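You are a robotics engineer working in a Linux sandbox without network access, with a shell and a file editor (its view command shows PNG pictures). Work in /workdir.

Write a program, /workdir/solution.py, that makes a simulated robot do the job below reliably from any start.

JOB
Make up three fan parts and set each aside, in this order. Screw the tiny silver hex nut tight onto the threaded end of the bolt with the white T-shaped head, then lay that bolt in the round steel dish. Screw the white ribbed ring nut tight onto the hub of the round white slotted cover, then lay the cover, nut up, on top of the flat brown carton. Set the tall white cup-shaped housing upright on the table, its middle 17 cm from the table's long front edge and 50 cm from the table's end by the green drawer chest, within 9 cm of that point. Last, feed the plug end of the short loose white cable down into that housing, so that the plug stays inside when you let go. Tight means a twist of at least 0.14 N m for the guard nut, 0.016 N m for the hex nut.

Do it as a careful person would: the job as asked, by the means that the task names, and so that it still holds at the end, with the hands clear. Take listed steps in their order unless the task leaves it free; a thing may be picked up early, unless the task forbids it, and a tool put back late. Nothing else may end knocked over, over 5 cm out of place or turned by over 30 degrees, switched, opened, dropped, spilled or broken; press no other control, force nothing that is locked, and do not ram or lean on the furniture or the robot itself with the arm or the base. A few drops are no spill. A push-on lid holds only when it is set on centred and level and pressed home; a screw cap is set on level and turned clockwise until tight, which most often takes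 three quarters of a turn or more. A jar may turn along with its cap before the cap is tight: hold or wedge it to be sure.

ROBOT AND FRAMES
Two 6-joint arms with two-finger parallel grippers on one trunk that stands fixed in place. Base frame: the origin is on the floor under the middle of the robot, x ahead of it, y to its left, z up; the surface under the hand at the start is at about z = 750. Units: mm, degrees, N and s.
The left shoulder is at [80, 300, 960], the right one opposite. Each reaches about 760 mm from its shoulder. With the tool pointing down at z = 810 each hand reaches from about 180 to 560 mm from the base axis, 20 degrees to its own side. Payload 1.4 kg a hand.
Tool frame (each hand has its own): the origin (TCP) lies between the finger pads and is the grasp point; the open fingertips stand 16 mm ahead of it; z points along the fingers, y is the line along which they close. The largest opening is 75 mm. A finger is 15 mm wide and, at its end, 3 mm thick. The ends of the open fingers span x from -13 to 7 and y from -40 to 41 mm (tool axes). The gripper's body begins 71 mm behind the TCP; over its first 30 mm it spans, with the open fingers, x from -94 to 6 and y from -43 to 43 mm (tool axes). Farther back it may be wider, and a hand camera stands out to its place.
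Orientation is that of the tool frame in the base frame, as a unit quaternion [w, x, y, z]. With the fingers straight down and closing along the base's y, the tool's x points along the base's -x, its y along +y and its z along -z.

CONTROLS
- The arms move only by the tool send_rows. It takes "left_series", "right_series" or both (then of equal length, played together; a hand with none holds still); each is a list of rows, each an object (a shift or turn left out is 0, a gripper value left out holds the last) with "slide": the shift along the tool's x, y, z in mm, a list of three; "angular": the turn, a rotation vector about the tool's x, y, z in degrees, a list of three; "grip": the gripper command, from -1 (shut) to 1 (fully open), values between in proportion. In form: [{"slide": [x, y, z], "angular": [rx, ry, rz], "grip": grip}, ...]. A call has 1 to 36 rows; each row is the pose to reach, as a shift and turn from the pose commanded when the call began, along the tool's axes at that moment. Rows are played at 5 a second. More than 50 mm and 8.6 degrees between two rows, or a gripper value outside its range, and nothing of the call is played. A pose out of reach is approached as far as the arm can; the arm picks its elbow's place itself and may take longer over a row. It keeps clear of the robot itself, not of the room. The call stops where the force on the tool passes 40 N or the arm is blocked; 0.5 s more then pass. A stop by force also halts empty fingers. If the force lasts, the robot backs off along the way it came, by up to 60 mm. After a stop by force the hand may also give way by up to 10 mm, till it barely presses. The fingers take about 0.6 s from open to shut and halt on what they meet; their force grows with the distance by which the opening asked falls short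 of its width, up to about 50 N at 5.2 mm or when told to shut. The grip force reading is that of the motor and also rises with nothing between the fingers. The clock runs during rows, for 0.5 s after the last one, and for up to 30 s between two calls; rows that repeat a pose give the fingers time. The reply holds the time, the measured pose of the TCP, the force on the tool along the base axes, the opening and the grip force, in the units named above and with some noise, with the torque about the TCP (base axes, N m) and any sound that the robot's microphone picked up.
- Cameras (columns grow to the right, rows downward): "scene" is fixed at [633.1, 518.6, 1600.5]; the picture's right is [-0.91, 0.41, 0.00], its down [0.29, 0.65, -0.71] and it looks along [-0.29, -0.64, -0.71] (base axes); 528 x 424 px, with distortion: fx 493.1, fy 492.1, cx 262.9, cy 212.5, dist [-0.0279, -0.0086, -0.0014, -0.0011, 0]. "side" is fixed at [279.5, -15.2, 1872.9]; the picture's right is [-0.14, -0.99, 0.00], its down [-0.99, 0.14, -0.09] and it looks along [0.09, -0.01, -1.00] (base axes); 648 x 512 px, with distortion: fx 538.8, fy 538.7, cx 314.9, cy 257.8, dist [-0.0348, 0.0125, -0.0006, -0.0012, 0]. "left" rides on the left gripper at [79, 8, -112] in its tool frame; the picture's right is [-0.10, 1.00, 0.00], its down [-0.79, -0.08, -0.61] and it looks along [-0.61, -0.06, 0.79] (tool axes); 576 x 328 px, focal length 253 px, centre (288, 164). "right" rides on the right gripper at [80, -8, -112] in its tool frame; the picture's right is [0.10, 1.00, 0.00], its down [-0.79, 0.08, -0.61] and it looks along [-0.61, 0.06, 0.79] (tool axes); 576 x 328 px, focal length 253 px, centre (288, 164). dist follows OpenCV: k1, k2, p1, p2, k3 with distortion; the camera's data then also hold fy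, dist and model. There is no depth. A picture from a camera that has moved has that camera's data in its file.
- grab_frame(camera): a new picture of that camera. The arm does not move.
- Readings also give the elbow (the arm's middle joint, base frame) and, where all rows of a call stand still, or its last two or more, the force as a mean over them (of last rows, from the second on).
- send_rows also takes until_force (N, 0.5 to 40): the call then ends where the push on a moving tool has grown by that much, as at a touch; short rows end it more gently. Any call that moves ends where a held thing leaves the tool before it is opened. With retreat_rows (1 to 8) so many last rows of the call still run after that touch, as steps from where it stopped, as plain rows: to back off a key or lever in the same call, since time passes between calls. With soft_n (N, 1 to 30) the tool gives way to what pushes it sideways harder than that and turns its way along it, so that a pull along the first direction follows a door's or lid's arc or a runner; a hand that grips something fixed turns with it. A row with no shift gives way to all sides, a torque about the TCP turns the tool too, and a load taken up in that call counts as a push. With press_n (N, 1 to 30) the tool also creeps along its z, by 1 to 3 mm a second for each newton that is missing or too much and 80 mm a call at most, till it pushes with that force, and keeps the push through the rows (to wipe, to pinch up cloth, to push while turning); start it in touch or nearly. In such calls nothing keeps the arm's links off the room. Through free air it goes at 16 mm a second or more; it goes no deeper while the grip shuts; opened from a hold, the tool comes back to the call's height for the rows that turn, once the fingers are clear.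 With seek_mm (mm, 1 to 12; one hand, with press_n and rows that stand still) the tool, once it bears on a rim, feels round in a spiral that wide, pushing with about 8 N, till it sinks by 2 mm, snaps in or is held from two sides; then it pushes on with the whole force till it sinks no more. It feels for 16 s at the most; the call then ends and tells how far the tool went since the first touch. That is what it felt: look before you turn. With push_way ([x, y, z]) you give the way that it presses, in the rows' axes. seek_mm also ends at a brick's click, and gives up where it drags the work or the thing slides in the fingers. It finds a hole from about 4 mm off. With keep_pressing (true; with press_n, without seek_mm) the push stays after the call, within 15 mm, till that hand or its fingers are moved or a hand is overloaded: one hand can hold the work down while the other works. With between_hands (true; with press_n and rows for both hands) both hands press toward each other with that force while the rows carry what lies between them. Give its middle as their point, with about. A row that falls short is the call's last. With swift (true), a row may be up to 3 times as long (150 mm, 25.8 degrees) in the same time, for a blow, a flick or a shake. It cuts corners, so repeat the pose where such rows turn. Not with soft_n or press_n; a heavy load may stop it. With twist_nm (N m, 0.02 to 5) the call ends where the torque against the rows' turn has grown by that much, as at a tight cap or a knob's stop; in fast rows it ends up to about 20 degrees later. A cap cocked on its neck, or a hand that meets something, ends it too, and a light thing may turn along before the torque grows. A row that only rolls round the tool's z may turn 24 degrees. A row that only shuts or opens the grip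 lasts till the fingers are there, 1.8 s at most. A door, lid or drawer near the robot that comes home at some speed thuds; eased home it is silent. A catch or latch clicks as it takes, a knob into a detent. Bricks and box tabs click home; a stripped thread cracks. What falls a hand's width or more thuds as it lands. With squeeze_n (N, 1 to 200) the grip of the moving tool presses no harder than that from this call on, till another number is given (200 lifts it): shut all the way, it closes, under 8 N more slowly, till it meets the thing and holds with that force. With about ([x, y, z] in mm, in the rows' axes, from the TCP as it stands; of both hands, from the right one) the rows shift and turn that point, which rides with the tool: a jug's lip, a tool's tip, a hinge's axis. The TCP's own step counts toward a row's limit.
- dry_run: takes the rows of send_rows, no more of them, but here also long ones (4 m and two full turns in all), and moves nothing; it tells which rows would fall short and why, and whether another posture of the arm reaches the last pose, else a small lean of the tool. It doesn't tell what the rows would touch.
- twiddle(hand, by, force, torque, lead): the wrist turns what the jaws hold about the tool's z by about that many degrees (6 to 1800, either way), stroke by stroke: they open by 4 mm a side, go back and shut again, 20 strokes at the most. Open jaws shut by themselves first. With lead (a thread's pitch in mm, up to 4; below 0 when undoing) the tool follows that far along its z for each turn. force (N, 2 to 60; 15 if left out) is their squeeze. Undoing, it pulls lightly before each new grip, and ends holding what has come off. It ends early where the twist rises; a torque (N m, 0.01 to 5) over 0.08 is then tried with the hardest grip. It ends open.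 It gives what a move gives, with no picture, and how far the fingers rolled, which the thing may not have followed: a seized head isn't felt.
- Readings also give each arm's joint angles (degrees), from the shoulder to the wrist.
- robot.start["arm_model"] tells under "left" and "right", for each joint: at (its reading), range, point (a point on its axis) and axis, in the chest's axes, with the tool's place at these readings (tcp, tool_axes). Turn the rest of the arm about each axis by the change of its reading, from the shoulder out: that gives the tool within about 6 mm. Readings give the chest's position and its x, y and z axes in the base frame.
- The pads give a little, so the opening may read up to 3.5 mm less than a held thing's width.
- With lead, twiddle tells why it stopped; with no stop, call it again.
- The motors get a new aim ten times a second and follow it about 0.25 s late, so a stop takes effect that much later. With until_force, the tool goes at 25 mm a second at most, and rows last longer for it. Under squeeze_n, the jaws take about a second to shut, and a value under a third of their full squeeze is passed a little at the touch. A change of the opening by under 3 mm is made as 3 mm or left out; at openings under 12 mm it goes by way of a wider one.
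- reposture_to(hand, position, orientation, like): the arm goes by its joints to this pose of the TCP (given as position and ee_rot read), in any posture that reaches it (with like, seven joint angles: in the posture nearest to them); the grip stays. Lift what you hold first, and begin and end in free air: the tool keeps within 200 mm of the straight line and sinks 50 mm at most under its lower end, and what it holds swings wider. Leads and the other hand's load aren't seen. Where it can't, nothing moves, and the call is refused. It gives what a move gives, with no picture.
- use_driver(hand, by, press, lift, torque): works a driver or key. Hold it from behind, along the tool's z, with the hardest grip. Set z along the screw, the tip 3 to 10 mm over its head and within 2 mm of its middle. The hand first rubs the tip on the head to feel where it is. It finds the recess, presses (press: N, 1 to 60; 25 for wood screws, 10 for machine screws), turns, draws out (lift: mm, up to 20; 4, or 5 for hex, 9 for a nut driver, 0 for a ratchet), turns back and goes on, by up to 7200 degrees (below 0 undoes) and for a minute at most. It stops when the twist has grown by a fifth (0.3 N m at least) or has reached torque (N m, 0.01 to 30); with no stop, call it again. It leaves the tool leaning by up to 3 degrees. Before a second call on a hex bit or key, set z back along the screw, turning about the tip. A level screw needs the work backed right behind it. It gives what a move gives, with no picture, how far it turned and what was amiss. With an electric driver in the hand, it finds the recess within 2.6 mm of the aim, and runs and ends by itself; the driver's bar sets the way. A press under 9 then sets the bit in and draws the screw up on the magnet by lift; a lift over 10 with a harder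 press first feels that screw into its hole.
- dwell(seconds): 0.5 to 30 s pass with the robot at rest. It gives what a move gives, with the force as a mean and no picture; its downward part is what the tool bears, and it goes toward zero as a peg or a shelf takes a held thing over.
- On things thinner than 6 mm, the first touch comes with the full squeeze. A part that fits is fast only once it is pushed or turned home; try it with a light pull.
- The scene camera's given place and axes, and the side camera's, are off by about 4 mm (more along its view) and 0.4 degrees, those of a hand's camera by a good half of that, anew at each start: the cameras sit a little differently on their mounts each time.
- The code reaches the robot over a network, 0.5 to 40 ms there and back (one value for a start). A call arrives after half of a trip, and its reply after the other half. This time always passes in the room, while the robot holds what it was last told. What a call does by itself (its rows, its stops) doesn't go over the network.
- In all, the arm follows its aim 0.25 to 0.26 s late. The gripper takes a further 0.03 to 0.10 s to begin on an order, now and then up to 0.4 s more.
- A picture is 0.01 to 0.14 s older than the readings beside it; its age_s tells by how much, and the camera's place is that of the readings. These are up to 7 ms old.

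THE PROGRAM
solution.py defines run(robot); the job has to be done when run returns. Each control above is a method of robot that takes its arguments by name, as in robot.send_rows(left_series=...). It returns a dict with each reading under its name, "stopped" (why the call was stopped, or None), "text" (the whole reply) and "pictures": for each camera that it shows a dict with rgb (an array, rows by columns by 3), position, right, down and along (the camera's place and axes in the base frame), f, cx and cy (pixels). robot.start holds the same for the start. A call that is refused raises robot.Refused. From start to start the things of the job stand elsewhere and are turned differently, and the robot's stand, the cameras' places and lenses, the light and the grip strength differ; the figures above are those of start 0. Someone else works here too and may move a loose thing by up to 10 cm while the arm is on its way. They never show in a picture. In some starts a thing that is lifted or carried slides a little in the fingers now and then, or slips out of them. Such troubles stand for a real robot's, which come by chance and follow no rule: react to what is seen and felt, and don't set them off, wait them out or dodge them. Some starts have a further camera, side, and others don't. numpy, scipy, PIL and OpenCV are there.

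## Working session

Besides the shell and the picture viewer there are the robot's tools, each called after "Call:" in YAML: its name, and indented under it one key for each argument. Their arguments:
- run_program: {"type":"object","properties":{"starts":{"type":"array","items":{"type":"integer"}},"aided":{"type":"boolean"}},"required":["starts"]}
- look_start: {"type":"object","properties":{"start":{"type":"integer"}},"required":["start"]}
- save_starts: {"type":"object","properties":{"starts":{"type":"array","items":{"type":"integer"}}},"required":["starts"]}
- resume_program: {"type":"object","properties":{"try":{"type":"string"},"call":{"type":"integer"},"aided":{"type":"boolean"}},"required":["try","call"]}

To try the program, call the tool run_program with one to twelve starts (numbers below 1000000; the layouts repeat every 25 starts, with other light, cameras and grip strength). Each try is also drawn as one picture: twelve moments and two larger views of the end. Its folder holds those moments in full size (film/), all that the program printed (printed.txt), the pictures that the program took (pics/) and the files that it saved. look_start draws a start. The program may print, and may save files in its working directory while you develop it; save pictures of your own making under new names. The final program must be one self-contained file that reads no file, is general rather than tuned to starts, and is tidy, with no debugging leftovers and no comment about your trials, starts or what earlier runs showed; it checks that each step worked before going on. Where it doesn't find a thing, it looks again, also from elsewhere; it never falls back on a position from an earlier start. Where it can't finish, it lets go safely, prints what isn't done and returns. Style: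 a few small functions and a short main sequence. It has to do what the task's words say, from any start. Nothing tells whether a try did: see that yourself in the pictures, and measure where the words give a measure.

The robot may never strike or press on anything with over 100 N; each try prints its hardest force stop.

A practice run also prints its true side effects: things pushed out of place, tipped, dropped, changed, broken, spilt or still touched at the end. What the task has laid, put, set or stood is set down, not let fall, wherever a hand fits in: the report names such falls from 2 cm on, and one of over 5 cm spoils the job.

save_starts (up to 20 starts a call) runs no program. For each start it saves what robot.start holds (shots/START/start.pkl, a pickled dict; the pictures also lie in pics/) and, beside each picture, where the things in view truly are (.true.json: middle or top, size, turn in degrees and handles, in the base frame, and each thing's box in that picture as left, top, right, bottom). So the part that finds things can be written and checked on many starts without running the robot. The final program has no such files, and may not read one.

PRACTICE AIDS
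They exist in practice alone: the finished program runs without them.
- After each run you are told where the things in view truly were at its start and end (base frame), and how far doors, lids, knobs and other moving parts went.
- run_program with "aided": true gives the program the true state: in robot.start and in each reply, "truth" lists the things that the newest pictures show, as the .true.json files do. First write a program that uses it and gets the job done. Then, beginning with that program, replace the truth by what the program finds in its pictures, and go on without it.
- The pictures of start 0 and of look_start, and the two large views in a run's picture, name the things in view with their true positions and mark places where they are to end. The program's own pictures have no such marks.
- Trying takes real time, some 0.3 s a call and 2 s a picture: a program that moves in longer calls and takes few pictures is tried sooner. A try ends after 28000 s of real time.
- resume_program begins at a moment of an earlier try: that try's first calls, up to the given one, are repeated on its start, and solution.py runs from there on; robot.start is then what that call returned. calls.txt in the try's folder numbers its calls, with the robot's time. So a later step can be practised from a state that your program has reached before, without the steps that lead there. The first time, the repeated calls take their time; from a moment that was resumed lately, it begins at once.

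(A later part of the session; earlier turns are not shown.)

```bash
cd /workdir/dev; cat see.py
```

```text
# ---------------------------------------------------------------- finding things

def band(value, low, high):
    return (low < value) & (value < high)


def bolt_shape(x, y, radius, angle):
    head = (abs(y) < 16.5) & band(x + 0.15 * abs(y), -4.5, 7.5)
    return np.maximum(head, 0.6 * ((abs(y) < 2.7) & band(x, 0, 37)))


def hex_nut_shape(x, y, radius, angle):
    return 0.8 * ((radius > 2.6) & (radius * np.cos(np.radians((angle + 30) % 60 - 30)) < 5))


def ring_nut_shape(x, y, radius, angle):
    ribs = band(radius, 13.5, 23.5) & (radius * abs(np.sin(np.radians((angle + 22.5) % 45 - 22.5))) < 1.2)
    return np.maximum(band(radius, 13.5, 18) | ribs, 0.5 * band(radius, 13.5, 23))


def cover_shape(x, y, radius, angle):
    return band(radius, 22, 47) + 0.6 * band(radius, 47, 58) + 0.5 * (radius <= 22)


def dish_shape(x, y, radius, angle):
    return 0.5 * (radius < 59) + 0.15 * band(radius, 55, 59)


def housing_shape(x, y, radius, angle):
    return 0.7 * (abs(np.where(abs(angle) < 25, x - 63.5, radius - 58)) < 2)


def carton_shape(x, y, radius, angle):
    return 0.5 * ((abs(x) < 135) & (abs(y) < 75))


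def ring_hole_shape(x, y, radius, angle):
    return 0.8 * (np.minimum(radius - 2, np.hypot(x + 8, y)) < 17) - 0.8 * (np.maximum(radius, np.hypot(x + 8.5, y) + 1) < 13.5)


def nut_face_shape(x, y, radius, angle):
    return 0.5 * band(radius, 3.0, 4.5)


# A shape is drawn in the level plane at `height`, `half` a side wide, and repeats every `period` degrees.
# A thing's bulk is a box with rounded corners: half length, half width, radius, top.
Kind = namedtuple("Kind", "name shape layer height half step period least bulk")
BOLT = Kind("bolt", bolt_shape, "shade", 761, 42, 1.0, 360, 0.7, (0, 0, 20, 762))
HEX_NUT = Kind("hex nut", hex_nut_shape, "white", 754.7, 12, 0.8, 60, 0.65, (0, 0, 6, 755))
RING_NUT = Kind("ring nut", ring_nut_shape, "white", 763.5, 32, 1.0, 45, 0.6, (0, 0, 25, 764))
COVER = Kind("cover", cover_shape, "slots", 762, 75, 1.5, 1, 0.62, (0, 0, 70, 782))
DISH = Kind("dish", dish_shape, "white", 768, 72, 2.0, 1, 0.6, (0, 0, 59, 770))
HOUSING = Kind("housing", housing_shape, "ridges", 898, 72, 1.5, 360, 0.3, (0, 0, 66, 912))
CARTON = Kind("carton", carton_shape, "brown", 800, 160, 4.0, 180, 0.6, (135, 75, 0, 800))
CABLE = Kind("cable", None, "shade", 753, 110, 1.0, 360, 0.6, (0, 0, 20, 756))
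RING_HOLE = Kind("ring nut's hole", ring_hole_shape, "shade", 763.5, 18, 0.8, 1, 0.3, None)
NUT_FACE = Kind("hex nut's face", nut_face_shape, "shade", 755, 5.5, 0.25, 1, 0.1, None)

WORK_AREA = (490, -60), (330, 500)
CABLE_POINTS = 36  # the whole cable is longer than so many steps of 5 mm


def top_view(views, grid, layer):
    """What most of the views show at the points of a raster, and which points any of them shows."""
    image, shown = np.zeros((2, *grid.shape[:2]), np.float32)
    for top in range(0, len(grid), 64):
        rows = slice(top, top + 64)
        samples = [view.sample(grid[rows], layer, 0.3 if grid[0, 0, 2] > 790 else 0.45) for view in views]
        counts = np.sum([seen for _, seen in samples], 0)
        ordered = np.sort([np.where(seen, values, np.inf) for values, seen in samples], 0)
        middle = np.take_along_axis(ordered, np.maximum(counts - 1, 0)[None] // 2, 0)[0]
        image[rows], shown[rows] = np.where(counts > 0, middle, 0), counts > 0
    return image, shown


def above_ground(shade, seen, width):
    """How much brighter than their surroundings the cells of a raster are, where narrower than so many cells."""
    disc = cv2.getStructuringElement(cv2.MORPH_ELLIPSE, (width, width))
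    return cv2.morphologyEx(np.where(seen, shade, shade.max()), cv2.MORPH_TOPHAT, disc) * seen


def template(kind, yaw, step):
    cells = np.ceil(kind.half / step)
    fine = (np.arange(6 * cells + 3) - 3 * cells - 1) * step / 3
    x, y, _ = np.moveaxis(np.dstack([*np.meshgrid(fine, fine), np.zeros((len(fine),) * 2)]) @ turn([0, 0, yaw]), 2, 0)
    shade = np.float32(kind.shape(x, y, np.hypot(x, y), np.degrees(np.arctan2(y, x))))
    return cv2.GaussianBlur(shade, (0, 0), np.clip(2.1 / step, 1.5, 5))[1::3, 1::3].copy()


def best_match(kind, views, centre, half, step, yaws, doubt=None):
    """Score, yaw and place of the best likeness to a shape, counting only what the views show."""
    grid = level_grid(centre[:2], np.add(half, kind.half), step, kind.height)
    image, seen = top_view(views, grid, kind.layer)
    if kind is BOLT:
        image = np.minimum(np.expm1(above_ground(image, seen, int(30 / step) + 1)) / 2, 1)
    def sums(values, pattern):
        return cv2.matchTemplate(values, pattern, cv2.TM_CCORR)
    window = np.ones_like(template(kind, 0, step))
    count = np.maximum(sums(seen, window), 1)
    mean = sums(image, window) / count
    spread = np.maximum(sums(image ** 2, window) - count * mean ** 2, 1e-4 * window.size)
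    matches, border = [], len(window) // 2
    penalty = np.float32(doubt(grid[border:-border, border:-border].reshape(-1, 3)).reshape(count.shape) if doubt else 0)
    for yaw in yaws:
        pattern = template(kind, yaw, step)
        total, energy = sums(seen, pattern), sums(seen, pattern ** 2)
        common, own = sums(image, pattern) - mean * total, np.maximum(energy - total ** 2 / count, 1e-2)
        shown = np.minimum(count / window.size + 0.2, energy / (pattern ** 2).sum())
        score, cell = peak(common / np.sqrt(own * spread) * np.clip(common / own / 0.3, 0, 1) * np.minimum(shown / 0.7, 1) - penalty)
        matches.append((score, yaw, on_grid(grid, cell + border)))
    return max(matches, key=lambda match: match[0])


def find(kind, views, centre, half, doubt=None):
    """The pose of a thing that lies in this part of the table, or None. `doubt` marks down the scores of unlikely points."""
    _, yaw, place = best_match(kind, views, centre, half, kind.step, np.arange(0, kind.period, 10), doubt)
    yaws = yaw + np.arange(-9, 10, 1.5) if kind.period > 1 else [0]
    score, yaw, place = best_match(kind, views, place, 4 * kind.step, kind.step / 2, yaws)
    log(kind.name, place, yaw, round(score, 2))  #DEV
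    return pose(place, turn([0, 0, yaw])) if score > kind.least else None


def table_corner(views):
    """The x of the table's front edge and the y of its end by the drawer chest."""
    def edge(grid, layer, sign, limit):
        image, seen = top_view(views, grid, layer)
        rise = np.clip(sign * (image[:, 3:] - image[:, :-3]), -limit, limit) * seen[:, 3:] * seen[:, :-3]
        return on_grid(grid, [np.convolve(rise.mean(0), [1, 2, 1], "same").argmax() + 1.5, 0])
    front = edge(level_grid((280, -50), (170, 350), 2), "white", -1, 0.3)[0]
    end = edge(level_grid((front + 160, 490), (140, 170), 2).swapaxes(0, 1).copy(), "green", 1, 0.04)[1]
    return front, end


def covered_points(views, front):
    """Points of the table that something bulky covers: it is much brighter or darker than the table."""
    grid = level_grid((front + 300, -100), (280, 600), 2, TABLE + 10)
    shade, seen = top_view(views, grid, "shade")
    covered = np.uint8((abs(shade - np.median(shade[seen > 0])) > 0.45) & (seen > 0))
    return grid[::5, ::5][cv2.morphologyEx(covered, cv2.MORPH_OPEN, np.ones((9, 9)))[::5, ::5] > 0]


def slender(shade, seen, width, least=CABLE.least):
    """The cells of a raster that belong to something bright and narrower than so many cells."""
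    return np.uint8(above_ground(shade, seen, width) > least)


def centre_line(outline):
    """Points 5 mm apart along the middle of a long, thin outline, and its width at each."""
    first, last = sorted(np.unravel_index(cdist(outline, outline).argmax(), (len(outline),) * 2))
    side, other = outline[first:last + 1], np.vstack([outline[last:], outline[:first + 1]])
    across = other[cdist(side, other).argmin(1)]
    middle = uniform_filter1d(np.c_[(side + across) / 2, norm(side - across, axis=1) + 1], 7, axis=0, mode="nearest")
    along = np.r_[0, norm(np.diff(middle[:, :3], axis=0), axis=1).cumsum()]
    line = np.transpose([np.interp(np.arange(0, along[-1], 5), along, column) for column in middle.T])
    return line[:, :3], line[:, 3]


def trace_cable(views, centre, half, front):
    """Points of the cable from its plug on: a thin bright line with one thick end, whole or cut off by the table's edge."""
    grid = level_grid(centre[:2], np.add(half, CABLE.half), 1, CABLE.height)
    outlines = cv2.findContours(slender(*top_view(views, grid, CABLE.layer), 19), cv2.RETR_EXTERNAL, cv2.CHAIN_APPROX_NONE)[0]
    lines = [centre_line(on_grid(grid, outline[:, 0])) for outline in outlines if 70 < len(outline) < 600]
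    found = [(0, np.zeros((0, 3)))]
    for points, widths in lines + [(points[::-1], widths[::-1]) for points, widths in lines]:
        if 8 < len(points) < 47 and 3.5 < np.percentile(widths[7:], 75) < 8.5 and points[:, 0].max() > front + 30:
            swell, cut = widths[1:5].mean() / np.median(widths[7:]), points[[0, -1], 0] < front + 18
            if swell > 1.2 and widths[1:5].mean() > 7 and (cut[1] or len(points) > CABLE_POINTS) or cut[0] and len(points) > 30:
                found.append((len(points) + swell, points))
                log('line', len(points), points[0], points[-1], widths[1:5].mean().round(1), np.percentile(widths[7:], [50, 75]))  #DEV
    return max(found, key=lambda entry: entry[0])[1]


def contrast_in_dish(view, dish):
    """How much the brightness varies on the dish's floor: an empty floor is even."""
    grid = level_grid(dish[:2, 3], 32, 1, TABLE + 5)
    shade = view.sample(grid, "shade")[0][norm(grid[..., :2] - dish[:2, 3], axis=2) < 30]
    return np.ptp(np.percentile(shade, [1, 99]))


def shank_pixels(view, ends):
    """Where a picture shows the two ends of the bolt's shank, which stands out by its greenish sheen."""
    expected = view.pixels(ends)
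    corner = np.int32(expected.mean(0)) - 50
    green = cv2.getRectSubPix(view.layers["green"], (101, 101), (corner + 50.0).tolist())
    pixels = np.dstack(np.mgrid[:101, :101][::-1]) + corner
    radii = 2.75 * view.focal / norm(ends - view.camera[:3, 3], axis=1)
    def rod(four):
        a, b = four.reshape(2, 2)
        part = np.clip((pixels - a) @ (b - a) / norm(b - a) ** 2, 0, 1)
        outside = norm(pixels - a - part[..., None] * (b - a), axis=-1) - np.interp(part, [0, 1], radii)
        return np.float32(np.clip(0.5 - outside / 2.5, 0, 1))
    score, cell = peak(cv2.matchTemplate(green, rod(expected)[28:-28, 36:-36], cv2.TM_CCOEFF_NORMED))
    if score < 0.5:
        raise Trouble("the bolt's shank is not to be seen")
    start = (expected + cell - (36, 28)).ravel()
    near = cv2.dilate(rod(start), np.ones((9, 9))) > 0
    def misfit(four):
        shade = rod(four)[near]
        return np.polyval(np.polyfit(shade, green[near], 1), shade) - green[near]
    return least_squares(misfit, start, diff_step=1e-4).x.reshape(2, 2)


def crossing(views, pixels, weights):
    """The point nearest to the rays of these pixels."""
    rays = np.array([view.camera[:3, :3] @ view.rays(pixel) for view, pixel in zip(views, pixels)])
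    rays /= norm(rays, axis=1, keepdims=True)
    across = (np.eye(3) - rays[:, :, None] * rays[:, None]) * np.reshape(weights, (-1, 1, 1))
    return np.linalg.solve(across.sum(0), np.einsum("nij,nj->i", across, [view.camera[:3, 3] for view in views]))
```

```bash
cd /workdir/dev; cat core.py
```

```text
from collections import namedtuple
from itertools import combinations, islice, product

import cv2
import numpy as np
from scipy.ndimage import uniform_filter1d
from scipy.optimize import least_squares
from scipy.spatial.distance import cdist
from scipy.spatial.transform import Rotation

TABLE = 750.0
UP = np.array([0.0, 0.0, 1.0])
JOINTS = [0, 1, 3, 4, 5, 6]


class Trouble(Exception):
    """A step did not work out."""


class Unreachable(Trouble):
    """No arm gets there."""


# ---------------------------------------------------------------- poses

def turn(degrees):
    return cv2.Rodrigues(np.radians(np.asarray(degrees, float)))[0]


def turn_vector(matrix):
    return Rotation.from_matrix(matrix).as_rotvec(degrees=True)


def pose(position=(0, 0, 0), axes=np.eye(3)):
    matrix = np.eye(4)
    matrix[:3, :3], matrix[:3, 3] = axes, position
    return matrix


def small_pose(six):
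    return pose(six[:3], turn(six[3:]))


def apply(frame, points):
    return np.asarray(points, float) @ frame[:3, :3].T + frame[:3, 3]


def gap(goal, now):
    """Shift (mm) and turn (degrees) from one pose to another, in base axes."""
    return np.r_[goal[:3, 3] - now[:3, 3], turn_vector(goal[:3, :3] @ now[:3, :3].T)]


def shifted(frame, by):
    return pose(by) @ frame


def waypoints(start, goal, pace):
    way = gap(goal, start)
    count = int(max(norm(way[:3]) / pace, norm(way[3:]) / 6)) + 1
    return [pose(start[:3, 3] + part * way[:3], turn(part * way[3:]) @ start[:3, :3]) for part in np.arange(1, count + 1) / count]


def heading(degrees):
    return np.array([np.cos(np.radians(degrees)), np.sin(np.radians(degrees)), 0.0])


def bearing(vector):
    return np.degrees(np.arctan2(vector[1], vector[0]))


def wrapped(degrees, period=360):
    return (degrees + period / 2) % period - period / 2


def downward(yaw, ahead=0.0, aside=0.0):
    """Tool axes with the camera looking along yaw and the fingers leaning ahead and to the left."""
    return turn([0, 0, yaw]) @ turn([aside, -ahead, 0]) @ np.diag([-1.0, 1.0, -1.0])


inverse, norm = np.linalg.inv, np.linalg.norm


# ---------------------------------------------------------------- arms

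class Arm:
    """One arm: its kinematics as read, their measured errors, and its moves (in true poses)."""

    # joint zeros, joint sag, base shift and tilt, tool shift and tilt
    ERROR_SPREAD = np.array([1, 1.5, 2, 4, 3, 4, .01, 1, 1, 2, 2, 1, 15, 15, 10, .4, .4, .01, 4, 4, 4, .4, .4, .01])
    USUAL_ERRORS = np.r_[np.zeros(6), 0, -.3, -.2, -1.7, -2.2, -.3, 0, 0, -5, 0, 0, 0, -1.7, .3, -1.9, 0, 0, 0]
    MARGIN = np.array([[6, -6], [6, -6], [34, -6], [6, -6], [6, -6], [4, -4]])  # to the joints' limits and a straight elbow
    WIGGLE = np.array([1, 1, -1, 1, 1, 1.0])
    # spheres (x, y, z, radius; tool axes) round the gripper's body and camera, and round its fingers
    BODY = np.array([[-22, 0, -100, 42], [-62, 0, -100, 42], [-44, 0, -160, 46], [79, 0, -112, 24], [35, 0, -130, 30.0]])
    FINGERS = np.array([[0, 25, 0, 17], [0, -25, 0, 17], [-20, 0, -42, 40.0]])

    def __init__(self, bench, name):
        robot = self.robot = bench.robot
        self.bench, self.name, self.side = bench, name, 1 if name == "left" else -1
        model, chest = robot.start["arm_model"][name], np.array(robot.start["chest position"])
        self.zero, self.limits, self.axes = (np.array(model[key])[JOINTS] for key in ("at", "range", "axis"))
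        self.axes /= norm(self.axes, axis=1, keepdims=True)
        self.points = np.array(model["point"])[JOINTS] + chest
        self.home = pose(model["tcp"] + chest, Rotation.from_matrix(np.transpose(model["tool_axes"])).as_matrix())
        self.errors, self.fixes, self.load, self.adrift = self.USUAL_ERRORS, [], None, False
        self.note(robot.start)
        self.aim = self.reading
        self.given_mount = inverse(self.reading) @ camera_pose(robot.start["pictures"][name])
        self.mount = self.given_mount

    def chain(self, angles):
        """The tool's pose, and each joint's axis and a point on it."""
        frame, axes, points = np.eye(4), [], []
        for axis, point, angle in zip(self.axes, self.points, angles - self.zero):
            axes.append(frame[:3, :3] @ axis)
            points.append(apply(frame, point))
            spin = turn(axis * angle)
            frame = frame @ pose(point - spin @ point, spin)
        return frame @ self.home, np.array(axes), np.array(points)

    def true_pose(self, angles, errors=None):
        zeros, sag, base, tool = np.split(self.errors if errors is None else errors, 4)
        frame, axes, points = self.chain(angles)
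        lever = np.cross(axes, apply(frame, [-35, 0, -120]) - points)[:, 2] / 300
        foot = pose(self.points[0])
        return foot @ small_pose(base) @ inverse(foot) @ self.chain(angles + zeros + sag * lever)[0] @ small_pose(tool)

    def outward(self, place):
        return bearing(place[:3, 3] - self.points[0])

    def solve(self, goal, seed=None, margin=1.0, as_read=False):
        """Joint angles for a pose, or None where it is out of reach."""
        angles = np.array([self.outward(goal), 40, 90, 30, 90, 0] if seed is None else seed)
        weights = np.array([1, 1, 1, 4, 4, 4.0])
        for _ in range(18):
            frame, axes, points = self.chain(angles)
            miss = gap(goal, frame if as_read else self.true_pose(angles)) * weights
            if abs(miss).max() < 0.03:
                return angles
            rates = np.c_[np.radians(np.cross(axes, frame[:3, 3] - points)), axes].T * weights[:, None]
            step = np.linalg.solve(rates.T @ rates + 0.02 * np.eye(6), rates.T @ miss)
            angles = np.clip(angles + step * min(1, 25 / abs(step).max()), *(self.limits + margin * self.MARGIN).T)
        return None

    def note(self, reply):
        w, x, y, z = reply[self.name + "_ee_rot"]
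        self.reading = pose(reply[self.name + "_position"], Rotation.from_quat([x, y, z, w]).as_matrix())
        self.angles = np.array(reply[self.name + "_joint angles"])[JOINTS]
        self.angles = self.angles_at(self.reading)
        self.opening, self.force, self.moment = (np.array(reply[self.name + key]) for key in ("_grip_width", "_ft_force", "_moment"))
        self.reply = reply  #DEV

    def angles_at(self, reading):
        angles = self.solve(reading, self.angles, margin=-0.5, as_read=True)
        return self.angles if angles is None else angles

    @property
    def tool(self):
        return self.true_pose(self.angles)

    @property
    def aimed(self):
        return self.true_pose(self.angles_at(self.aim))

    @property
    def other(self):
        return self.bench.right if self is self.bench.left else self.bench.left

    def row(self, reading):
        step = inverse(self.aim) @ reading
        return {"slide": step[:3, 3].tolist(), "angular": turn_vector(step[:3, :3]).tolist()}

    def play(self, postures, opening=None, **options):
        """Send the joints through these postures, one a row."""
        grip = {} if opening is None else {"grip": float(np.clip(opening / 37.5 - 1, -1, 1))}
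        for first in range(0, len(postures), 36):
            aims = [self.chain(angles)[0] for angles in postures[first:first + 36]]
            reply = self.robot.send_rows(**{self.name + "_series": [{**self.row(aim), **grip} for aim in aims]}, **options)
            stop = reply["stopped"] or next((line for line in reply["text"].splitlines() if "out of reach" in line), None)
            for arm in self.bench.arms:
                arm.note(reply)
                if stop:
                    arm.aim, arm.adrift = arm.reading, True
            if stop:
                raise Trouble(stop)
            self.aim = aims[-1]

    def between(self, start, end, pace=40.0):
        """Postures along a joint move, each within a row's reach of the one before."""
        count = 1
        while True:
            postures = np.linspace(start, end, count + 1)
            frames = [self.chain(angles)[0] for angles in postures]
            steps = np.array([gap(a, b) for a, b in zip(frames, frames[1:])])
            excess = max(norm(steps[:, :3], axis=1).max() / pace, norm(steps[:, 3:], axis=1).max() / 8,
                         abs(end - start)[:5].max() / count / 7)
            if excess <= 1:
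                return list(postures[1:])
            count = max(count + 1, int(count * excess))

    def reach(self, goal, seed=None):
        angles = self.solve(goal, seed, margin=0.35)
        if angles is None:
            raise Trouble(f"the {self.name} arm can't reach {goal[:3, 3].round()}")
        return angles

    def line(self, goal, pace):
        """Postures that take the tool along a straight line, from the present aim to the goal."""
        return self.trace(waypoints(self.aimed, goal, pace))

    def trace(self, frames):
        postures = [self.angles_at(self.aim)]
        for frame in frames:
            postures.append(self.reach(frame, postures[-1]))
        return postures[1:]

    def glide(self, goal, pace=30.0, opening=None, **options):
        postures = self.line(goal, pace)
        self.play(postures + postures[-1:] * 2, opening, **options)

    def grip(self, opening, **options):
        self.play([self.angles_at(self.aim)] * 5, opening, **options)

    def settle(self, goal, tolerance=1.5, tries=4):
        """Come to rest at a pose nearby. Returns how far off the tool is."""
        angles = self.reach(goal)
        for _ in range(tries):
            self.play(self.between(self.angles_at(self.aim), angles, 15) + self.wiggle(angles))
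            miss = norm(gap(goal, self.tool)[:3])
            if miss < tolerance:
                break
        return miss

    def wiggle(self, angles, size=1.2, rows=12):
        """A fading to and fro about a posture, which leaves the joints' friction at rest in its middle."""
        return [angles + self.WIGGLE * size * (1 - k / rows) * (-1) ** k for k in range(rows + 1)]

    def spheres(self, angles, whole=True):
        """Spheres that stand for the arm; if whole, also for its fingers and what they hold."""
        hand = np.vstack([self.BODY, self.FINGERS, *([self.load.bulk] if self.load else [])]) if whole else self.BODY
        forearm = np.linspace(*self.chain(angles)[2][2:4], 5)
        return np.vstack([np.c_[apply(self.true_pose(angles), hand[:, :3]), hand[:, 3]], np.c_[forearm, [42] * 5]])

    def clearance(self, angles, whole=True):
        spheres = self.spheres(angles, whole)
        return (self.bench.room(spheres[:, :3]) - spheres[:, 3]).min()

    def meets_body(self, angles):
        """Whether this posture, or one a little nearer, would run into the robot itself."""
        spheres = self.spheres(angles, whole=False)[:len(self.BODY)]
        if (spheres[:, 0] - spheres[:, 3]).min() > 215:
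            return False
        way = [self.chain(posture - [0, 16, 0, 0, 0, 0])[0] for posture in np.linspace(self.angles, angles, 8)]
        rows = [self.row(frame) for frame in way + [shifted(self.chain(angles)[0], [-10, 0, -4])]]
        return "robot's body" in self.robot.dry_run(**{self.name + "_series": rows})["text"]

    def travel(self, goal, opening=None):
        """Go to a pose by the joints, with the arm raised on the way as far as it takes to clear everything."""
        start, end = self.angles_at(self.aim), self.reach(goal)
        others = self.other.spheres(self.other.angles)
        def room(angles):
            own = self.spheres(angles)[:, None]
            return min(self.clearance(angles), (norm(own[..., :3] - others[:, :3], axis=2) - own[..., 3] - others[:, 3]).min())
        enough, routes = min(30, room(start) - 3, room(end) - 3), []
        for rise, fall in ((0, 0), (8, 8), (16, 0), (0, 16), (16, 16), (26, 26), (38, 38)):
            stations = [start, start - [0, rise, 0, 0, 0, 0], end - [0, fall, 0, 0, 0, 0], end]
            route = [angles for a, b in zip(stations, stations[1:]) for angles in self.between(a, b)]
            route = list(uniform_filter1d([start] + route + [end] * 3, 4, axis=0, mode="nearest"))
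            routes.append((min(map(room, route)), route))
            if routes[-1][0] > enough:
                break
        least, route = max(routes, key=lambda entry: entry[0])
        if least < enough: log('tight route', self.name, least, enough)  #DEV
        self.play(route, opening)
        if self.adrift:
            self.anchor()

    def anchor(self):
        """After a stop the robot's commanded pose is not known; set it anew."""
        x, y, z, w = Rotation.from_matrix(self.aim[:3, :3]).as_quat()
        self.note(self.robot.reposture_to(hand=self.name, position=self.aim[:3, 3].tolist(), orientation=[w, x, y, z],
                                          like=np.insert(self.angles, 2, 0).tolist()))
        self.adrift = False

    def fit_errors(self):
        """Fit the errors to the camera poses that were measured, trusting the newest most."""
        def misfit(errors):
            misses = np.array([gap(seen, self.true_pose(angles, errors) @ self.mount) for angles, seen in self.fixes])
            misses[-1] *= 4
            return np.r_[(misses / SLACK).ravel(), (errors - self.USUAL_ERRORS) / self.ERROR_SPREAD]
        self.errors = least_squares(misfit, self.errors, x_scale=self.ERROR_SPREAD, max_nfev=4).x


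# ---------------------------------------------------------------- pictures

def camera_pose(picture):
    axes = np.transpose([picture["right"], picture["down"], picture["along"]])
    return pose(picture["position"], Rotation.from_matrix(axes).as_matrix())


def picture_layers(rgb, clear):
    """Maps of a picture in which one sort of thing stands out."""
    shade, palest = np.log(rgb.mean(2, dtype=np.float32) + 10), np.float32(rgb.min(2))
    colour = np.log(cv2.GaussianBlur(np.float32(rgb), (0, 0), 0.7) + 10)
    white = np.clip((palest / np.percentile(palest[clear], 30) - 1) / 2, 0, 1)
    ridges = cv2.dilate(cv2.morphologyEx(shade, cv2.MORPH_TOPHAT, np.ones((5, 5))), np.ones((2, 2)))
    holes = cv2.GaussianBlur(cv2.morphologyEx(shade, cv2.MORPH_BLACKHAT, np.ones((9, 9))), (0, 0), 2)
    layers = {"shade": shade, "white": white, "ridges": np.minimum(ridges / 0.35, 1),
              "slots": np.minimum(holes / 0.2, 1) * cv2.GaussianBlur(white, (0, 0), 3),
              "brown": np.clip(colour @ [1.5, 0, -1.5], 0, 1), "green": colour @ [-0.75, 1, -0.25]}
    return {name: np.float32(layer) for name, layer in layers.items()}


class View:
    """A picture of a hand camera, with the best known pose of that camera."""

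    # corners of a finger in tool axes, y counted from its gripping face
    FINGER = np.array([[7, 0, 16], [7, 3, 16], [-3, 0, 16], [7, 21, -45], [7, 25, -62], [7, 0, -62], [-50, 0, -35.0]])

    def __init__(self, arm):
        picture = arm.robot.grab_frame(camera=arm.name)["pictures"][arm.name]
        self.arm, self.rgb = arm, np.asarray(picture["rgb"], np.uint8)[:240]
        self.focal, self.centre = picture["f"], np.array([picture["cx"], picture["cy"]]) - 0.5
        self.angles = arm.angles_at(camera_pose(picture) @ inverse(arm.given_mount))
        self.camera = arm.true_pose(self.angles) @ arm.mount
        self.clear = np.ones(self.rgb.shape[:2], np.uint8)
        fingers = [(self.FINGER + [0, arm.opening / 2, 0]) * [1, side, 1] for side in (1, -1)]
        for corners in fingers + ([arm.load.bulk[:, :3]] if arm.load and arm.load.kind is not HOUSING else []):
            outline = cv2.convexHull(np.int32(np.clip(self.pixels(corners, arm.mount), -999, 999).round()))
            cv2.fillConvexPoly(self.clear, outline, 0)
            cv2.polylines(self.clear, [outline], True, 0, 5)
        self.layers = picture_layers(self.rgb, self.clear > 0)

    def pixels(self, points, camera=None):
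        local = apply(inverse(self.camera if camera is None else camera), points)
        return self.centre + self.focal * local[..., :2] / np.maximum(local[..., 2:], 1e-3)

    def rays(self, pixels):
        """Directions of pixels in the camera's axes."""
        flat = (np.asarray(pixels) - self.centre) / self.focal
        return np.concatenate([flat, np.ones_like(flat[..., :1])], -1)

    def sample(self, points, layer, steepness=0.5):
        """What a layer of the picture shows at a grid of points, and which of them it shows well."""
        places = np.float32(np.clip(self.pixels(points), -99, 9999))
        values = cv2.remap(self.layers[layer], places, None, cv2.INTER_LINEAR)
        offsets = self.camera[:3, 3] - points
        steep = offsets[..., 2] > steepness * norm(offsets, axis=-1)
        on_table = points[..., 0] > self.arm.bench.front + 3
        return values, (cv2.remap(self.clear, places, None, cv2.INTER_NEAREST) > 0) & steep & on_table


def meet_level(cameras, rays, height=TABLE):
    """Where rays (in camera axes) meet a level plane."""
    rays = np.einsum("...ij,...j->...i", cameras[..., :3, :3], rays)
    return cameras[..., :3, 3] + rays * (height - cameras[..., 2:3, 3]) / rays[..., 2:]


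def level_grid(centre, half, step, height=TABLE):
    """Points of a level raster: columns run along x, rows along y."""
    xs, ys = (np.arange(-h, h + step / 2, step) + c for c, h in zip(centre, np.broadcast_to(half, 2)))
    return np.stack(np.broadcast_arrays(xs, ys[:, None], height), -1)


def on_grid(grid, cells):
    """The points at (column, row) cells of a raster."""
    cells = np.asarray(cells, float)
    return grid[0, 0] + cells[..., :1] * (grid[0, 1] - grid[0, 0]) + cells[..., 1:] * (grid[1, 0] - grid[0, 0])


def peak(scores):
    """The best score, and its (column, row) to a fraction of a cell."""
    _, best, _, (x, y) = cv2.minMaxLoc(scores)
    if not (0 < x < scores.shape[1] - 1 and 0 < y < scores.shape[0] - 1):
        return best, np.array([x, y], float)
    before, after = scores[[y, y - 1], [x - 1, x]], scores[[y, y + 1], [x + 1, x]]
    return best, [x, y] + (after - before) / (2 * (2 * best - before - after) + 1e-9)


# ---------------------------------------------------------------- calibration on the table's grain

GRAIN_GRID = level_grid((500, -50), (340, 500), 1.25)


def grain(view):
    """The fine mottling of the bare table seen from above, and where it is seen."""
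    shade, seen = view.sample(GRAIN_GRID, "shade")
    if seen.sum() < 500:
        return np.zeros_like(shade), np.zeros_like(seen)
    bright = seen & (shade > np.percentile(shade[seen], 35) + 0.5)
    seen &= cv2.dilate(np.uint8(bright), np.ones((9, 9))) == 0
    weight = np.float32(seen)
    fine, coarse = (cv2.GaussianBlur(shade * weight, (0, 0), s) / (cv2.GaussianBlur(weight, (0, 0), s) + 1e-4) for s in (1.1, 5))
    return np.clip(fine - coarse, -0.06, 0.06) * weight, seen


def match_grain(first, second, search, half=18, spacing=26):
    """Points of the table that show the same grain in two top views."""
    cover = [cv2.blur(np.float32(seen), (2 * half + 1,) * 2) for _, seen in (first, second)]
    pairs = []
    for y, x in np.argwhere(((cover[0] > 0.8) & (cover[1] > 0.6))[::spacing, ::spacing]) * spacing:
        if min(x, y) < half or y + half >= len(cover[0]) or x + half >= len(cover[0].T):
            continue
        left, top = max(0, x - half - search), max(0, y - half - search)
        area = second[0][top:y + half + search + 1, left:x + half + search + 1]
        patch = first[0][y - half:y + half + 1, x - half:x + half + 1]
        score, cell = peak(cv2.matchTemplate(area, patch, cv2.TM_CCOEFF_NORMED))
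        if score > 0.45:
            pairs.append([(x, y), cell + (left + half, top + half)])
    pairs = np.float32(pairs).reshape(-1, 2, 2)
    agree = np.zeros(len(pairs), bool)
    if len(pairs) >= 6:
        fit, votes = cv2.estimateAffine2D(pairs[:, 0].copy(), pairs[:, 1].copy(), ransacReprojThreshold=1 + search / 20)
        if fit is not None and votes.sum() >= 6 and abs(fit[:, :2] - np.eye(2)).max() < 0.3:
            agree = votes.ravel() > 0
    return on_grid(GRAIN_GRID, pairs[agree, 0]), on_grid(GRAIN_GRID, pairs[agree, 1])


def robust_fit(misfit, start, data, scale, rounds=8):
    """Least squares in which the first `data` misfits count less the farther they are beyond `scale`."""
    values = np.array(start, float)
    for count in range(rounds):
        misses = misfit(values)
        if count % 4 == 0:
            rates = np.transpose([misfit(values + step) - misses for step in np.eye(len(values)) * 1e-3]) / 1e-3
        weights = np.ones(len(misses))
        weights[:data] = 1 / (1 + (misses[:data] / max(scale, 3 * np.median(abs(misses[:data])))) ** 2)
        values -= np.linalg.solve(rates.T * weights @ rates, rates.T @ (weights * misses))
    return values


SLACK = np.array([0.7, 0.7, 0.7, 0.15, 0.15, 0.15])


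def shared_points(views, search):
    """For each point of the table that two views share: the numbers of both views, and its ray in each."""
    grains, owners, rays = [grain(view) for view in views], [], []
    for pair in combinations(range(len(views)), 2):
        points = match_grain(grains[pair[0]], grains[pair[1]], search, spacing=36)
        owners += [pair] * len(points[0])
        rays += zip(*(views[k].rays(views[k].pixels(p)) for k, p in zip(pair, points)))
    if len(owners) < 100:
        raise Trouble("the table shows too little grain to calibrate on")
    return np.transpose(owners), np.swapaxes(rays, 0, 1)


def calibrate(arms, views):
    """Find the arms' errors that make all views agree on the table's grain. Returns a map of that grain."""
    def cameras(values):
        errors = dict(zip(arms, Arm.USUAL_ERRORS + values[:48].reshape(2, -1) * Arm.ERROR_SPREAD))
        return np.array([view.arm.true_pose(view.angles, errors[view.arm]) @ view.arm.mount @ small_pose(slack * SLACK)
                         for view, slack in zip(views, values[48:].reshape(-1, 6))])

    def misfit(values):
        points = meet_level(cameras(values)[owners], rays)
        return np.r_[(points[0] - points[1])[:, :2].ravel() / 0.5, values]

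    values = np.zeros(48 + 6 * len(views))
    for search in (45, 10, 4):
        owners, rays = shared_points(views, search)
        values = robust_fit(misfit, values, 2 * owners.shape[1], 1.0)
        for view, camera in zip(views, cameras(values)):
            view.camera = camera
    for arm, errors in zip(arms, values[:48].reshape(2, -1)):
        arm.errors = Arm.USUAL_ERRORS + errors * Arm.ERROR_SPREAD
        arm.fixes = [(view.angles, view.camera) for view in views if view.arm is arm]
    shades, seen = map(sum, zip(*map(grain, views)))
    return np.float32(shades / np.maximum(seen, 1)), seen > 0


def located_view(arm):
    """A new picture; the table's grain in it corrects its camera pose and the errors of the arm."""
    view = View(arm)
    for search in (8, 3):
        seen, known = match_grain(grain(view), arm.bench.grain, search, half=14, spacing=14)
        if len(seen) < 12:
            log('not located')  #DEV
            return view
        rays, start = view.rays(view.pixels(seen)), view.camera
        def misfit(six):
            return np.r_[(meet_level(start @ small_pose(six), rays) - known)[:, :2].ravel() / 0.4, six / SLACK / 3]
        view.camera = start @ small_pose(robust_fit(misfit, np.zeros(6), 2 * len(seen), 1.0))
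    log('located', len(seen), gap(view.camera, arm.true_pose(view.angles) @ arm.mount))  #DEV
    arm.fixes.append((view.angles, view.camera))
    arm.fit_errors()
    return view


def fingertip(view, corner):
    """The pixel of a dark finger's tip against a bright background."""
    expected = view.pixels(corner, view.arm.mount)
    patch = cv2.resize(cv2.getRectSubPix(np.exp(view.layers["shade"]), (24, 24), tuple(expected)), None, fx=8, fy=8, interpolation=cv2.INTER_CUBIC)
    dark, bright = np.percentile(patch, [3, 90])
    rows, columns = np.nonzero(patch < (dark + bright) / 2)
    return expected + (np.array([columns[rows < rows.min() + 12].mean(), rows.min()]) + 0.5) / 8 - 12


def sight_fingers(arm):
    """Find where the camera truly sits on the hand, from the fingertips seen against the wall."""
    corners, pixels = [], []
    for opening in (75, 50, 25):
        arm.grip(opening)
        view = View(arm)
        for side in (1, -1):
            corners.append([6.5, side * (arm.opening / 2 + 1.75), 16])
            pixels.append(fingertip(view, corners[-1]))
    def misfit(shift):
        return np.r_[(view.pixels(corners, pose(shift) @ arm.given_mount) - pixels).ravel() / 0.5, shift / 2.5]
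    shift = robust_fit(misfit, np.zeros(3), 12, 2.0)
    arm.mount = pose(shift) @ arm.given_mount
    arm.grip(75)
```

```bash
cd /workdir/dev; cat move.py
```

```text
# ---------------------------------------------------------------- the bench and the things on it

# x, y (for the left arm), z, yaw, lean ahead, lean aside
SURVEY = [(300, 300, 965, 0, 0, 0), (250, 330, 965, -85, 0, 0), (330, 130, 965, -90, 0, 10), (260, 110, 965, -10, 0, 0),
          (340, 160, 965, 60, 0, -10), (430, 140, 965, 10, 15, -15), (420, 330, 965, -80, 0, 20), (200, 150, 965, -40, 0, 10),
          (280, 200, 920, -25, 0, 35), (250, 130, 920, -40, 0, -35), (400, 60, 965, -120, 0, 50), (400, 60, 965, 45, 0, -50),
          (220, 100, 955, -60, -15, 0), (400, 200, 1040, -15, 25, 0)]
SEARCH_ORDER = [CARTON, HOUSING, COVER, DISH, RING_NUT, BOLT, HEX_NUT, CABLE]
BEAM = (145, 450, 855)  # how far it reaches ahead, aside and up
CLUTTER_TOP = TABLE + 80


def park(arm):
    rest = pose([230, arm.side * 420, 965], downward(arm.side * 30))
    if norm(gap(rest, arm.tool)) > 25:
        arm.travel(rest)


def survey_views(arm, stations, picture):
    views = []
    for x, y, z, yaw, ahead, aside in stations:
        frame = pose([x, arm.side * y, z], downward(arm.side * yaw, ahead, arm.side * aside))
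        if arm.solve(frame) is not None:
            arm.travel(frame)
            views.append(picture(arm))
    park(arm)
    return views


class Bench:
    """The two arms, the table's edges, and the places where the things were last seen."""

    def __init__(self, robot):
        self.robot, self.places, self.front, self.end = robot, {}, 0, None
        self.cable = self.clutter = np.zeros((0, 3))  # points of the cable, and of things that are no part of the job
        self.hex_turned = self.ring_turned = 0  # degrees by which each nut has been run down
        self.arms = self.left, self.right = Arm(self, "left"), Arm(self, "right")

    def survey(self):
        for arm in self.arms:
            arm.glide(shifted(arm.tool, 80 * UP))
            arm.travel(pose([480, arm.side * 300, 1000], downward(0, 60)))
            sight_fingers(arm)
            park(arm)
        views = survey_views(self.right, SURVEY, View) + survey_views(self.left, SURVEY, View)
        self.grain = calibrate(self.arms, views)
        self.front, self.end = table_corner(views)
        log('edges', self.front, self.end)  #DEV
        self.clutter = covered_points(views, self.front)
        for kind in SEARCH_ORDER:
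            self.notice(kind, views, *WORK_AREA)

    def room(self, points):
        """How far points are from the table, the things on it and the beam that carries the arms."""
        distances = [points[:, 2] - TABLE, norm(np.maximum(abs(points) - BEAM, 0), axis=1),
                     np.hypot(nearest(points, self.clutter), np.maximum(points[:, 2] - CLUTTER_TOP, 0))]
        for kind, place in self.places.items():
            above = points[:, 2] - (kind.bulk[3] + place[2, 3] - kind.height)
            distances.append(np.hypot(beside(kind, place, points), np.maximum(above, 0)))
        return np.min(distances, 0)

    def spots(self, kind, wish, margin=20):
        """Free places on the table for a thing, the nearest to a wished one first."""
        points = level_grid(wish[:2], 240, 20, kind.height).reshape(-1, 3)
        room = [beside(other, place, points) for other, place in self.places.items() if other is not kind]
        room += [points[:, 0] - self.front, nearest(points, self.cable), nearest(points, self.clutter)]
        points = points[np.min(room, 0) > kind.bulk[2] + margin]
        return points[np.argsort(norm(points[:, :2] - wish[:2], axis=1))]

    def search(self, arm, kind, area=WORK_AREA):
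        """Look for a thing all over this arm's half of the table."""
        park(arm.other)
        return self.notice(kind, survey_views(arm, SURVEY[:8] + SURVEY[-1:], located_view), *area)

    def finds(self, kind):
        """Whether a thing's place is known; if it is lost, the free arms search for it."""
        return kind in self.places or any(self.search(arm, kind) for arm in (self.right, self.left) if not arm.load)

    def place_of(self, kind):
        if not self.finds(kind):
            raise Trouble(f"the {kind.name} is not to be found")
        return self.places[kind]

    def notice(self, kind, views, centre, half=125):
        """Note where the views show a thing: not where a bigger one stands, and rather where it was than elsewhere."""
        def doubt(points):
            taken = [beside(other, self.places[other], points) < 8 for other in SEARCH_ORDER[:min(SEARCH_ORDER.index(kind), 3)]
                     if other in self.places]
            moved = norm(points[:, :2] - self.places[kind][:2, 3], axis=1) > 12 * kind.step if kind in self.places else 0
            return sum(taken, np.zeros(len(points))) + 0.12 * moved
        if kind is CABLE:
            self.cable = trace_cable(views, centre, half, self.front)
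            place = pose(self.cable.mean(0)) if len(self.cable) else None
        else:
            place = find(kind, views, centre, half, doubt)
        if place is not None:
            self.places[kind] = place
            self.clutter = self.clutter[beside(kind, place, self.clutter) > (0 if kind is CABLE else 70)]
        return place is not None


def beside(kind, place, points):
    """How far points are from a thing, seen from above."""
    (x, y, _), (length, width, radius, _) = abs(apply(inverse(place), points)).T, kind.bulk
    return np.maximum(np.hypot(np.maximum(x - length, 0), np.maximum(y - width, 0)) - radius, 0)


def nearest(points, others):
    return cdist(points[:, :2], others[:, :2]).min(1, initial=999)


def first_clear(arm, frames, heights=(0,), whole=False, least=6, margin=1.0):
    """The first of these poses which the arm can take, at each height above it, without touching anything."""
    for frame in frames:
        postures = (arm.solve(shifted(frame, height * UP), margin=margin) for height in heights)
        if all(angles is not None and arm.clearance(angles, whole) > least and not arm.meets_body(angles) for angles in postures):
            return frame
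    return None


def look_from(arm, point, swerve=0, distance=150):
    """A picture taken with the fingers pointing at a place."""
    frames = (pose(point, downward(arm.outward(pose(point)) + swerve, lean)) @ pose([np.interp(lean, [20, 40], [0.27, -0.07]) * back, 0, -back])
              for lean in range(-10, 71, 10) for back in (distance, distance + 60))
    frame = first_clear(arm, frames, whole=True, least=22)
    if frame is None:
        return []
    arm.travel(frame)
    return [located_view(arm)]


def look_at(arm, kind):
    """Look where a thing is now: from one side, from more sides, and at last all over the table."""
    bench, views = arm.bench, []
    point = bench.place_of(kind)[:3, 3]
    for swerve in (0, 45, -45):
        views += look_from(arm, point, swerve, 260 if kind in (CARTON, CABLE) else 150)
        if views and bench.notice(kind, views, point):
            return bench.places[kind]
    del bench.places[kind]
    return bench.place_of(kind)


# ---------------------------------------------------------------- picking up and setting down

# height of the pads, opening before, least and most opening when held, step between the yaws that suit
Grip = namedtuple("Grip", "height opening least most step")
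GRIPS = {BOLT: Grip(758, 52, 28, 36, 180), HEX_NUT: Grip(752, 26, 8, 12.5, 60), RING_NUT: Grip(759, 70, 38, 52, 22.5),
         COVER: Grip(779, 72, 20, 52, 15), HOUSING: Grip(878, 44, 1.0, 12, 10), CABLE: Grip(753, 32, 0.4, 14, 180)}
PAD = np.array([2.5, 0, 10])
HOVER, SKIM = 60, 22  # heights at which things are carried; the top-heavy housing only skims the table
Load = namedtuple("Load", "kind held grasp bulk")


def grasps(arm, kind, place, lean):
    """Tool poses that grip a thing, the handiest first."""
    grip, yaw, outward = GRIPS[kind], bearing(place[:3, 0]), arm.outward(place)
    yaws = wrapped(np.arange(0, 360, grip.step) + yaw + 30 * (kind is HEX_NUT) - outward) + outward
    for way in sorted(yaws, key=lambda way: abs(way - outward))[:7]:
        point = np.r_[place[:2, 3], grip.height + place[2, 3] - kind.height]
        if kind is not HOUSING:
            yield pose(point, downward(way, lean)) @ pose(-PAD)
        for side in (90, -90) if kind is HOUSING else ():
            if 55 < abs(wrapped(way + side - yaw)) < 130:  # plain wall, away from the bulge and the notch
                yield pose(point + 58 * heading(way + side), downward(way, lean)) @ pose(-PAD)


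def releases(arm, place, grasp, target):
    """Tool poses that set a thing, gripped so, down at a point."""
    for swerve in (0, 25, -25, 50, -50, 80, -80, 105, -105):
        spin = arm.outward(pose(target)) + swerve - bearing(-grasp[:3, 0])
        yield pose(target, turn([0, 0, spin])) @ pose(-place[:3, 3]) @ grasp


def upright_grasp(arm, kind, place):
    """A grasp with the fingers straight down; a bolt's shank points away from the camera."""
    frames = (frame for frame in grasps(arm, kind, place, 0) if kind is not BOLT or frame[:3, 0] @ place[:3, 0] < 0)
    return first_clear(arm, frames, (HOVER, -8))


def land(arm, grasp, tolerance):
    """Come down onto a grasp; where the joints' friction leaves the hand beside it, do so again with an offset."""
    offset = -1.5 * heading(arm.outward(grasp))
    arm.glide(shifted(grasp, 15 * UP), 15)
    for _ in range(3):
        arm.settle(shifted(grasp, offset + 7 * UP), tolerance / 2, 2)
        arm.glide(shifted(grasp, offset - 5 * UP), 3)
        miss = gap(grasp, arm.tool)[:3]
        log('landed', miss)  #DEV
        if norm(miss[:2]) < tolerance:
            break
        offset = offset + miss * [0.7, 0.7, 0]


def hover(arm, frame, opening):
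    """Go above a pose; an empty hand that leans stays back a little, so that its camera sees the place."""
    above = shifted(frame, HOVER * UP)
    back = None if arm.load else first_clear(arm, [shifted(above, -HOVER * frame[:3, 2] * [1, 1, 0])])
    arm.travel(above if back is None else back, opening)


def approach(bench, kind, plan):
    """Hover over the pose that the plan gives for a thing's place, till a close look confirms that place.

    The plan returns an arm, a pose and whatever else; so does this, with the pose corrected."""
    for _ in range(6):
        before = bench.place_of(kind)
        arm, frame, *rest = plan(before)
        park(arm.other)
        hover(arm, frame, None if arm.load else 75)
        seen = bench.notice(kind, [located_view(arm)], before[:3, 3])
        place = bench.places[kind] if seen else look_at(arm, kind)
        spin = wrapped(bearing(place[:3, 0]) - bearing(before[:3, 0])) if kind is BOLT else 0
        if norm(place[:3, 3] - before[:3, 3]) < 10 and abs(spin) < 12:
            frame = pose(place[:3, 3], turn([0, 0, spin])) @ pose(-before[:3, 3]) @ frame
            if not seen:
                hover(arm, frame, None)
            return arm, frame, *rest
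        if seen and kind is HOUSING:
            look_at(arm, kind)
    raise Trouble(f"the {kind.name} does not keep its place")


def pick_up(arm, kind, grasp):
    """Grip a thing, which the fingers centre between them, and lift it."""
    grip, place = GRIPS[kind], arm.bench.places[kind]
    arm.grip(grip.opening)
    land(arm, grasp, 2.5 if kind is HEX_NUT else 4)
    arm.grip(0, squeeze_n=200)
    log('holding', kind.name, arm.opening)  #DEV
    if not grip.least < arm.opening < grip.most:
        raise Trouble(f"the fingers missed the {kind.name}")
    held = inverse(arm.tool) @ place
    held[1, 3] *= kind is HOUSING
    outline = [np.r_[(place[:3, 3] + kind.bulk[2] * heading(way))[:2], z] for way in range(0, 360, 30) for z in (TABLE, kind.bulk[3])]
    arm.load = Load(kind, held, arm.tool, np.c_[apply(inverse(arm.tool), outline), np.zeros(len(outline))])
    del arm.bench.places[kind]
    arm.glide(shifted(grasp, (SKIM if kind is HOUSING else HOVER) * UP), 12)


def seen_in_hand(arm, kind, views):
    """Where pictures show the middle of a thing that was picked up with the fingers straight down, in the tool's axes."""
    grasp = pose(arm.load.grasp[:3, 3], downward(0))
    for view in views:
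        view.camera, view.clear = grasp @ arm.mount, np.ones_like(view.clear)
    place = find(kind, views, (grasp @ arm.load.held)[:3, 3], 14 * kind.step)
    if place is None:
        raise Trouble(f"the {kind.name} is not to be seen between the fingers")
    return apply(inverse(grasp), place[:3, 3]) * [1, 0, 1]


def lay_down(arm, release):
    """From above, lower what the hand holds until it rests, let go and lift the hand clear."""
    kind, rest = arm.load.kind, release @ arm.load.held
    arm.glide(shifted(release, 14 * UP), 12)
    arm.glide(shifted(release, -8 * UP), 3)
    log('set down', kind.name, gap(release, arm.tool), arm.force)  #DEV
    arm.glide(shifted(release, -2 * UP))
    arm.bench.places[kind], arm.load = pose(rest[:3, 3], turn([0, 0, bearing(rest[:3, 0])])), None
    arm.grip(min(arm.opening + 20, 75))
    arm.glide(shifted(release, HOVER * UP), 12)


def set_down(arm, release):
    low = waypoints(arm.aimed, shifted(release, SKIM * UP), 14)
    if arm.load.kind is HOUSING and all(first_clear(arm, [frame], whole=True, margin=0.5) is not None for frame in low[::2]):
        arm.play(arm.trace(low))
    else:
        arm.travel(shifted(release, HOVER * UP))
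    lay_down(arm, release)


def find_release(arm, place, grasp, targets, suits):
    frames = (frame for target in targets for frame in releases(arm, place, grasp, target))
    return first_clear(arm, (frame for frame in frames if suits(frame @ inverse(grasp) @ place)), (HOVER, -8))


def put_aside(arm, wish=None):
    """Set what the hand holds down on a free spot, by default near where it came from."""
    if arm.load:
        kind, held, grasp, _ = arm.load
        spots = arm.bench.spots(kind, grasp[:3, 3] if wish is None else wish)[:60:4]
        release = find_release(arm, grasp @ held, grasp, spots, lambda place: True)
        set_down(arm, grasp if release is None else release)


def move(bench, kind, targets, suits=lambda place: True):
    """Take a thing to one of the targets, with either hand, as upright as the reach allows."""
    def plan(place):
        arms = sorted((arm for arm in bench.arms if not arm.load), key=lambda arm: norm(place[:3, 3] - arm.points[0]))
        for lean, arm in product(range(0, 56 if kind is HOUSING else 36, 11), arms):
            grasp = first_clear(arm, grasps(arm, kind, place, lean), (HOVER, -8))
            release = None if grasp is None else find_release(arm, place, grasp, targets, suits)
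            if release is not None:
                return arm, grasp, release
        raise Unreachable(f"no arm can move the {kind.name} there")
    arm, grasp, release = approach(bench, kind, plan)
    pick_up(arm, kind, grasp)
    set_down(arm, shifted(release, (arm.load.grasp - grasp)[2, 3] * UP))
    return arm


def bring_near(arm, kind, suits):
    """Move a thing to the nearest free spot at which it suits this arm."""
    bench, place = arm.bench, arm.bench.place_of(kind)
    wish = arm.points[0] + min(norm(place[:2, 3] - arm.points[0, :2]), 400) * heading(arm.outward(place))
    handy = pose(axes=turn([0, 0, arm.outward(place)]))
    spots = (spot for spot in bench.spots(kind, wish) if suits(shifted(handy, spot)))
    move(bench, kind, list(islice(spots, 0, 12, 4)), suits)


def take(arm, kind):
    """Pick a thing up with the fingers straight down; bring it within reach first if need be."""
    def plan(place):
        grasp = upright_grasp(arm, kind, place)
        if grasp is None:
            raise Unreachable(f"the {kind.name} is out of the {arm.name} arm's reach")
        return arm, grasp
    try:
        _, grasp = approach(arm.bench, kind, plan)
    except Unreachable:
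        bring_near(arm, kind, lambda place: upright_grasp(arm, kind, place) is not None)
        _, grasp = approach(arm.bench, kind, plan)
    pick_up(arm, kind, grasp)
```

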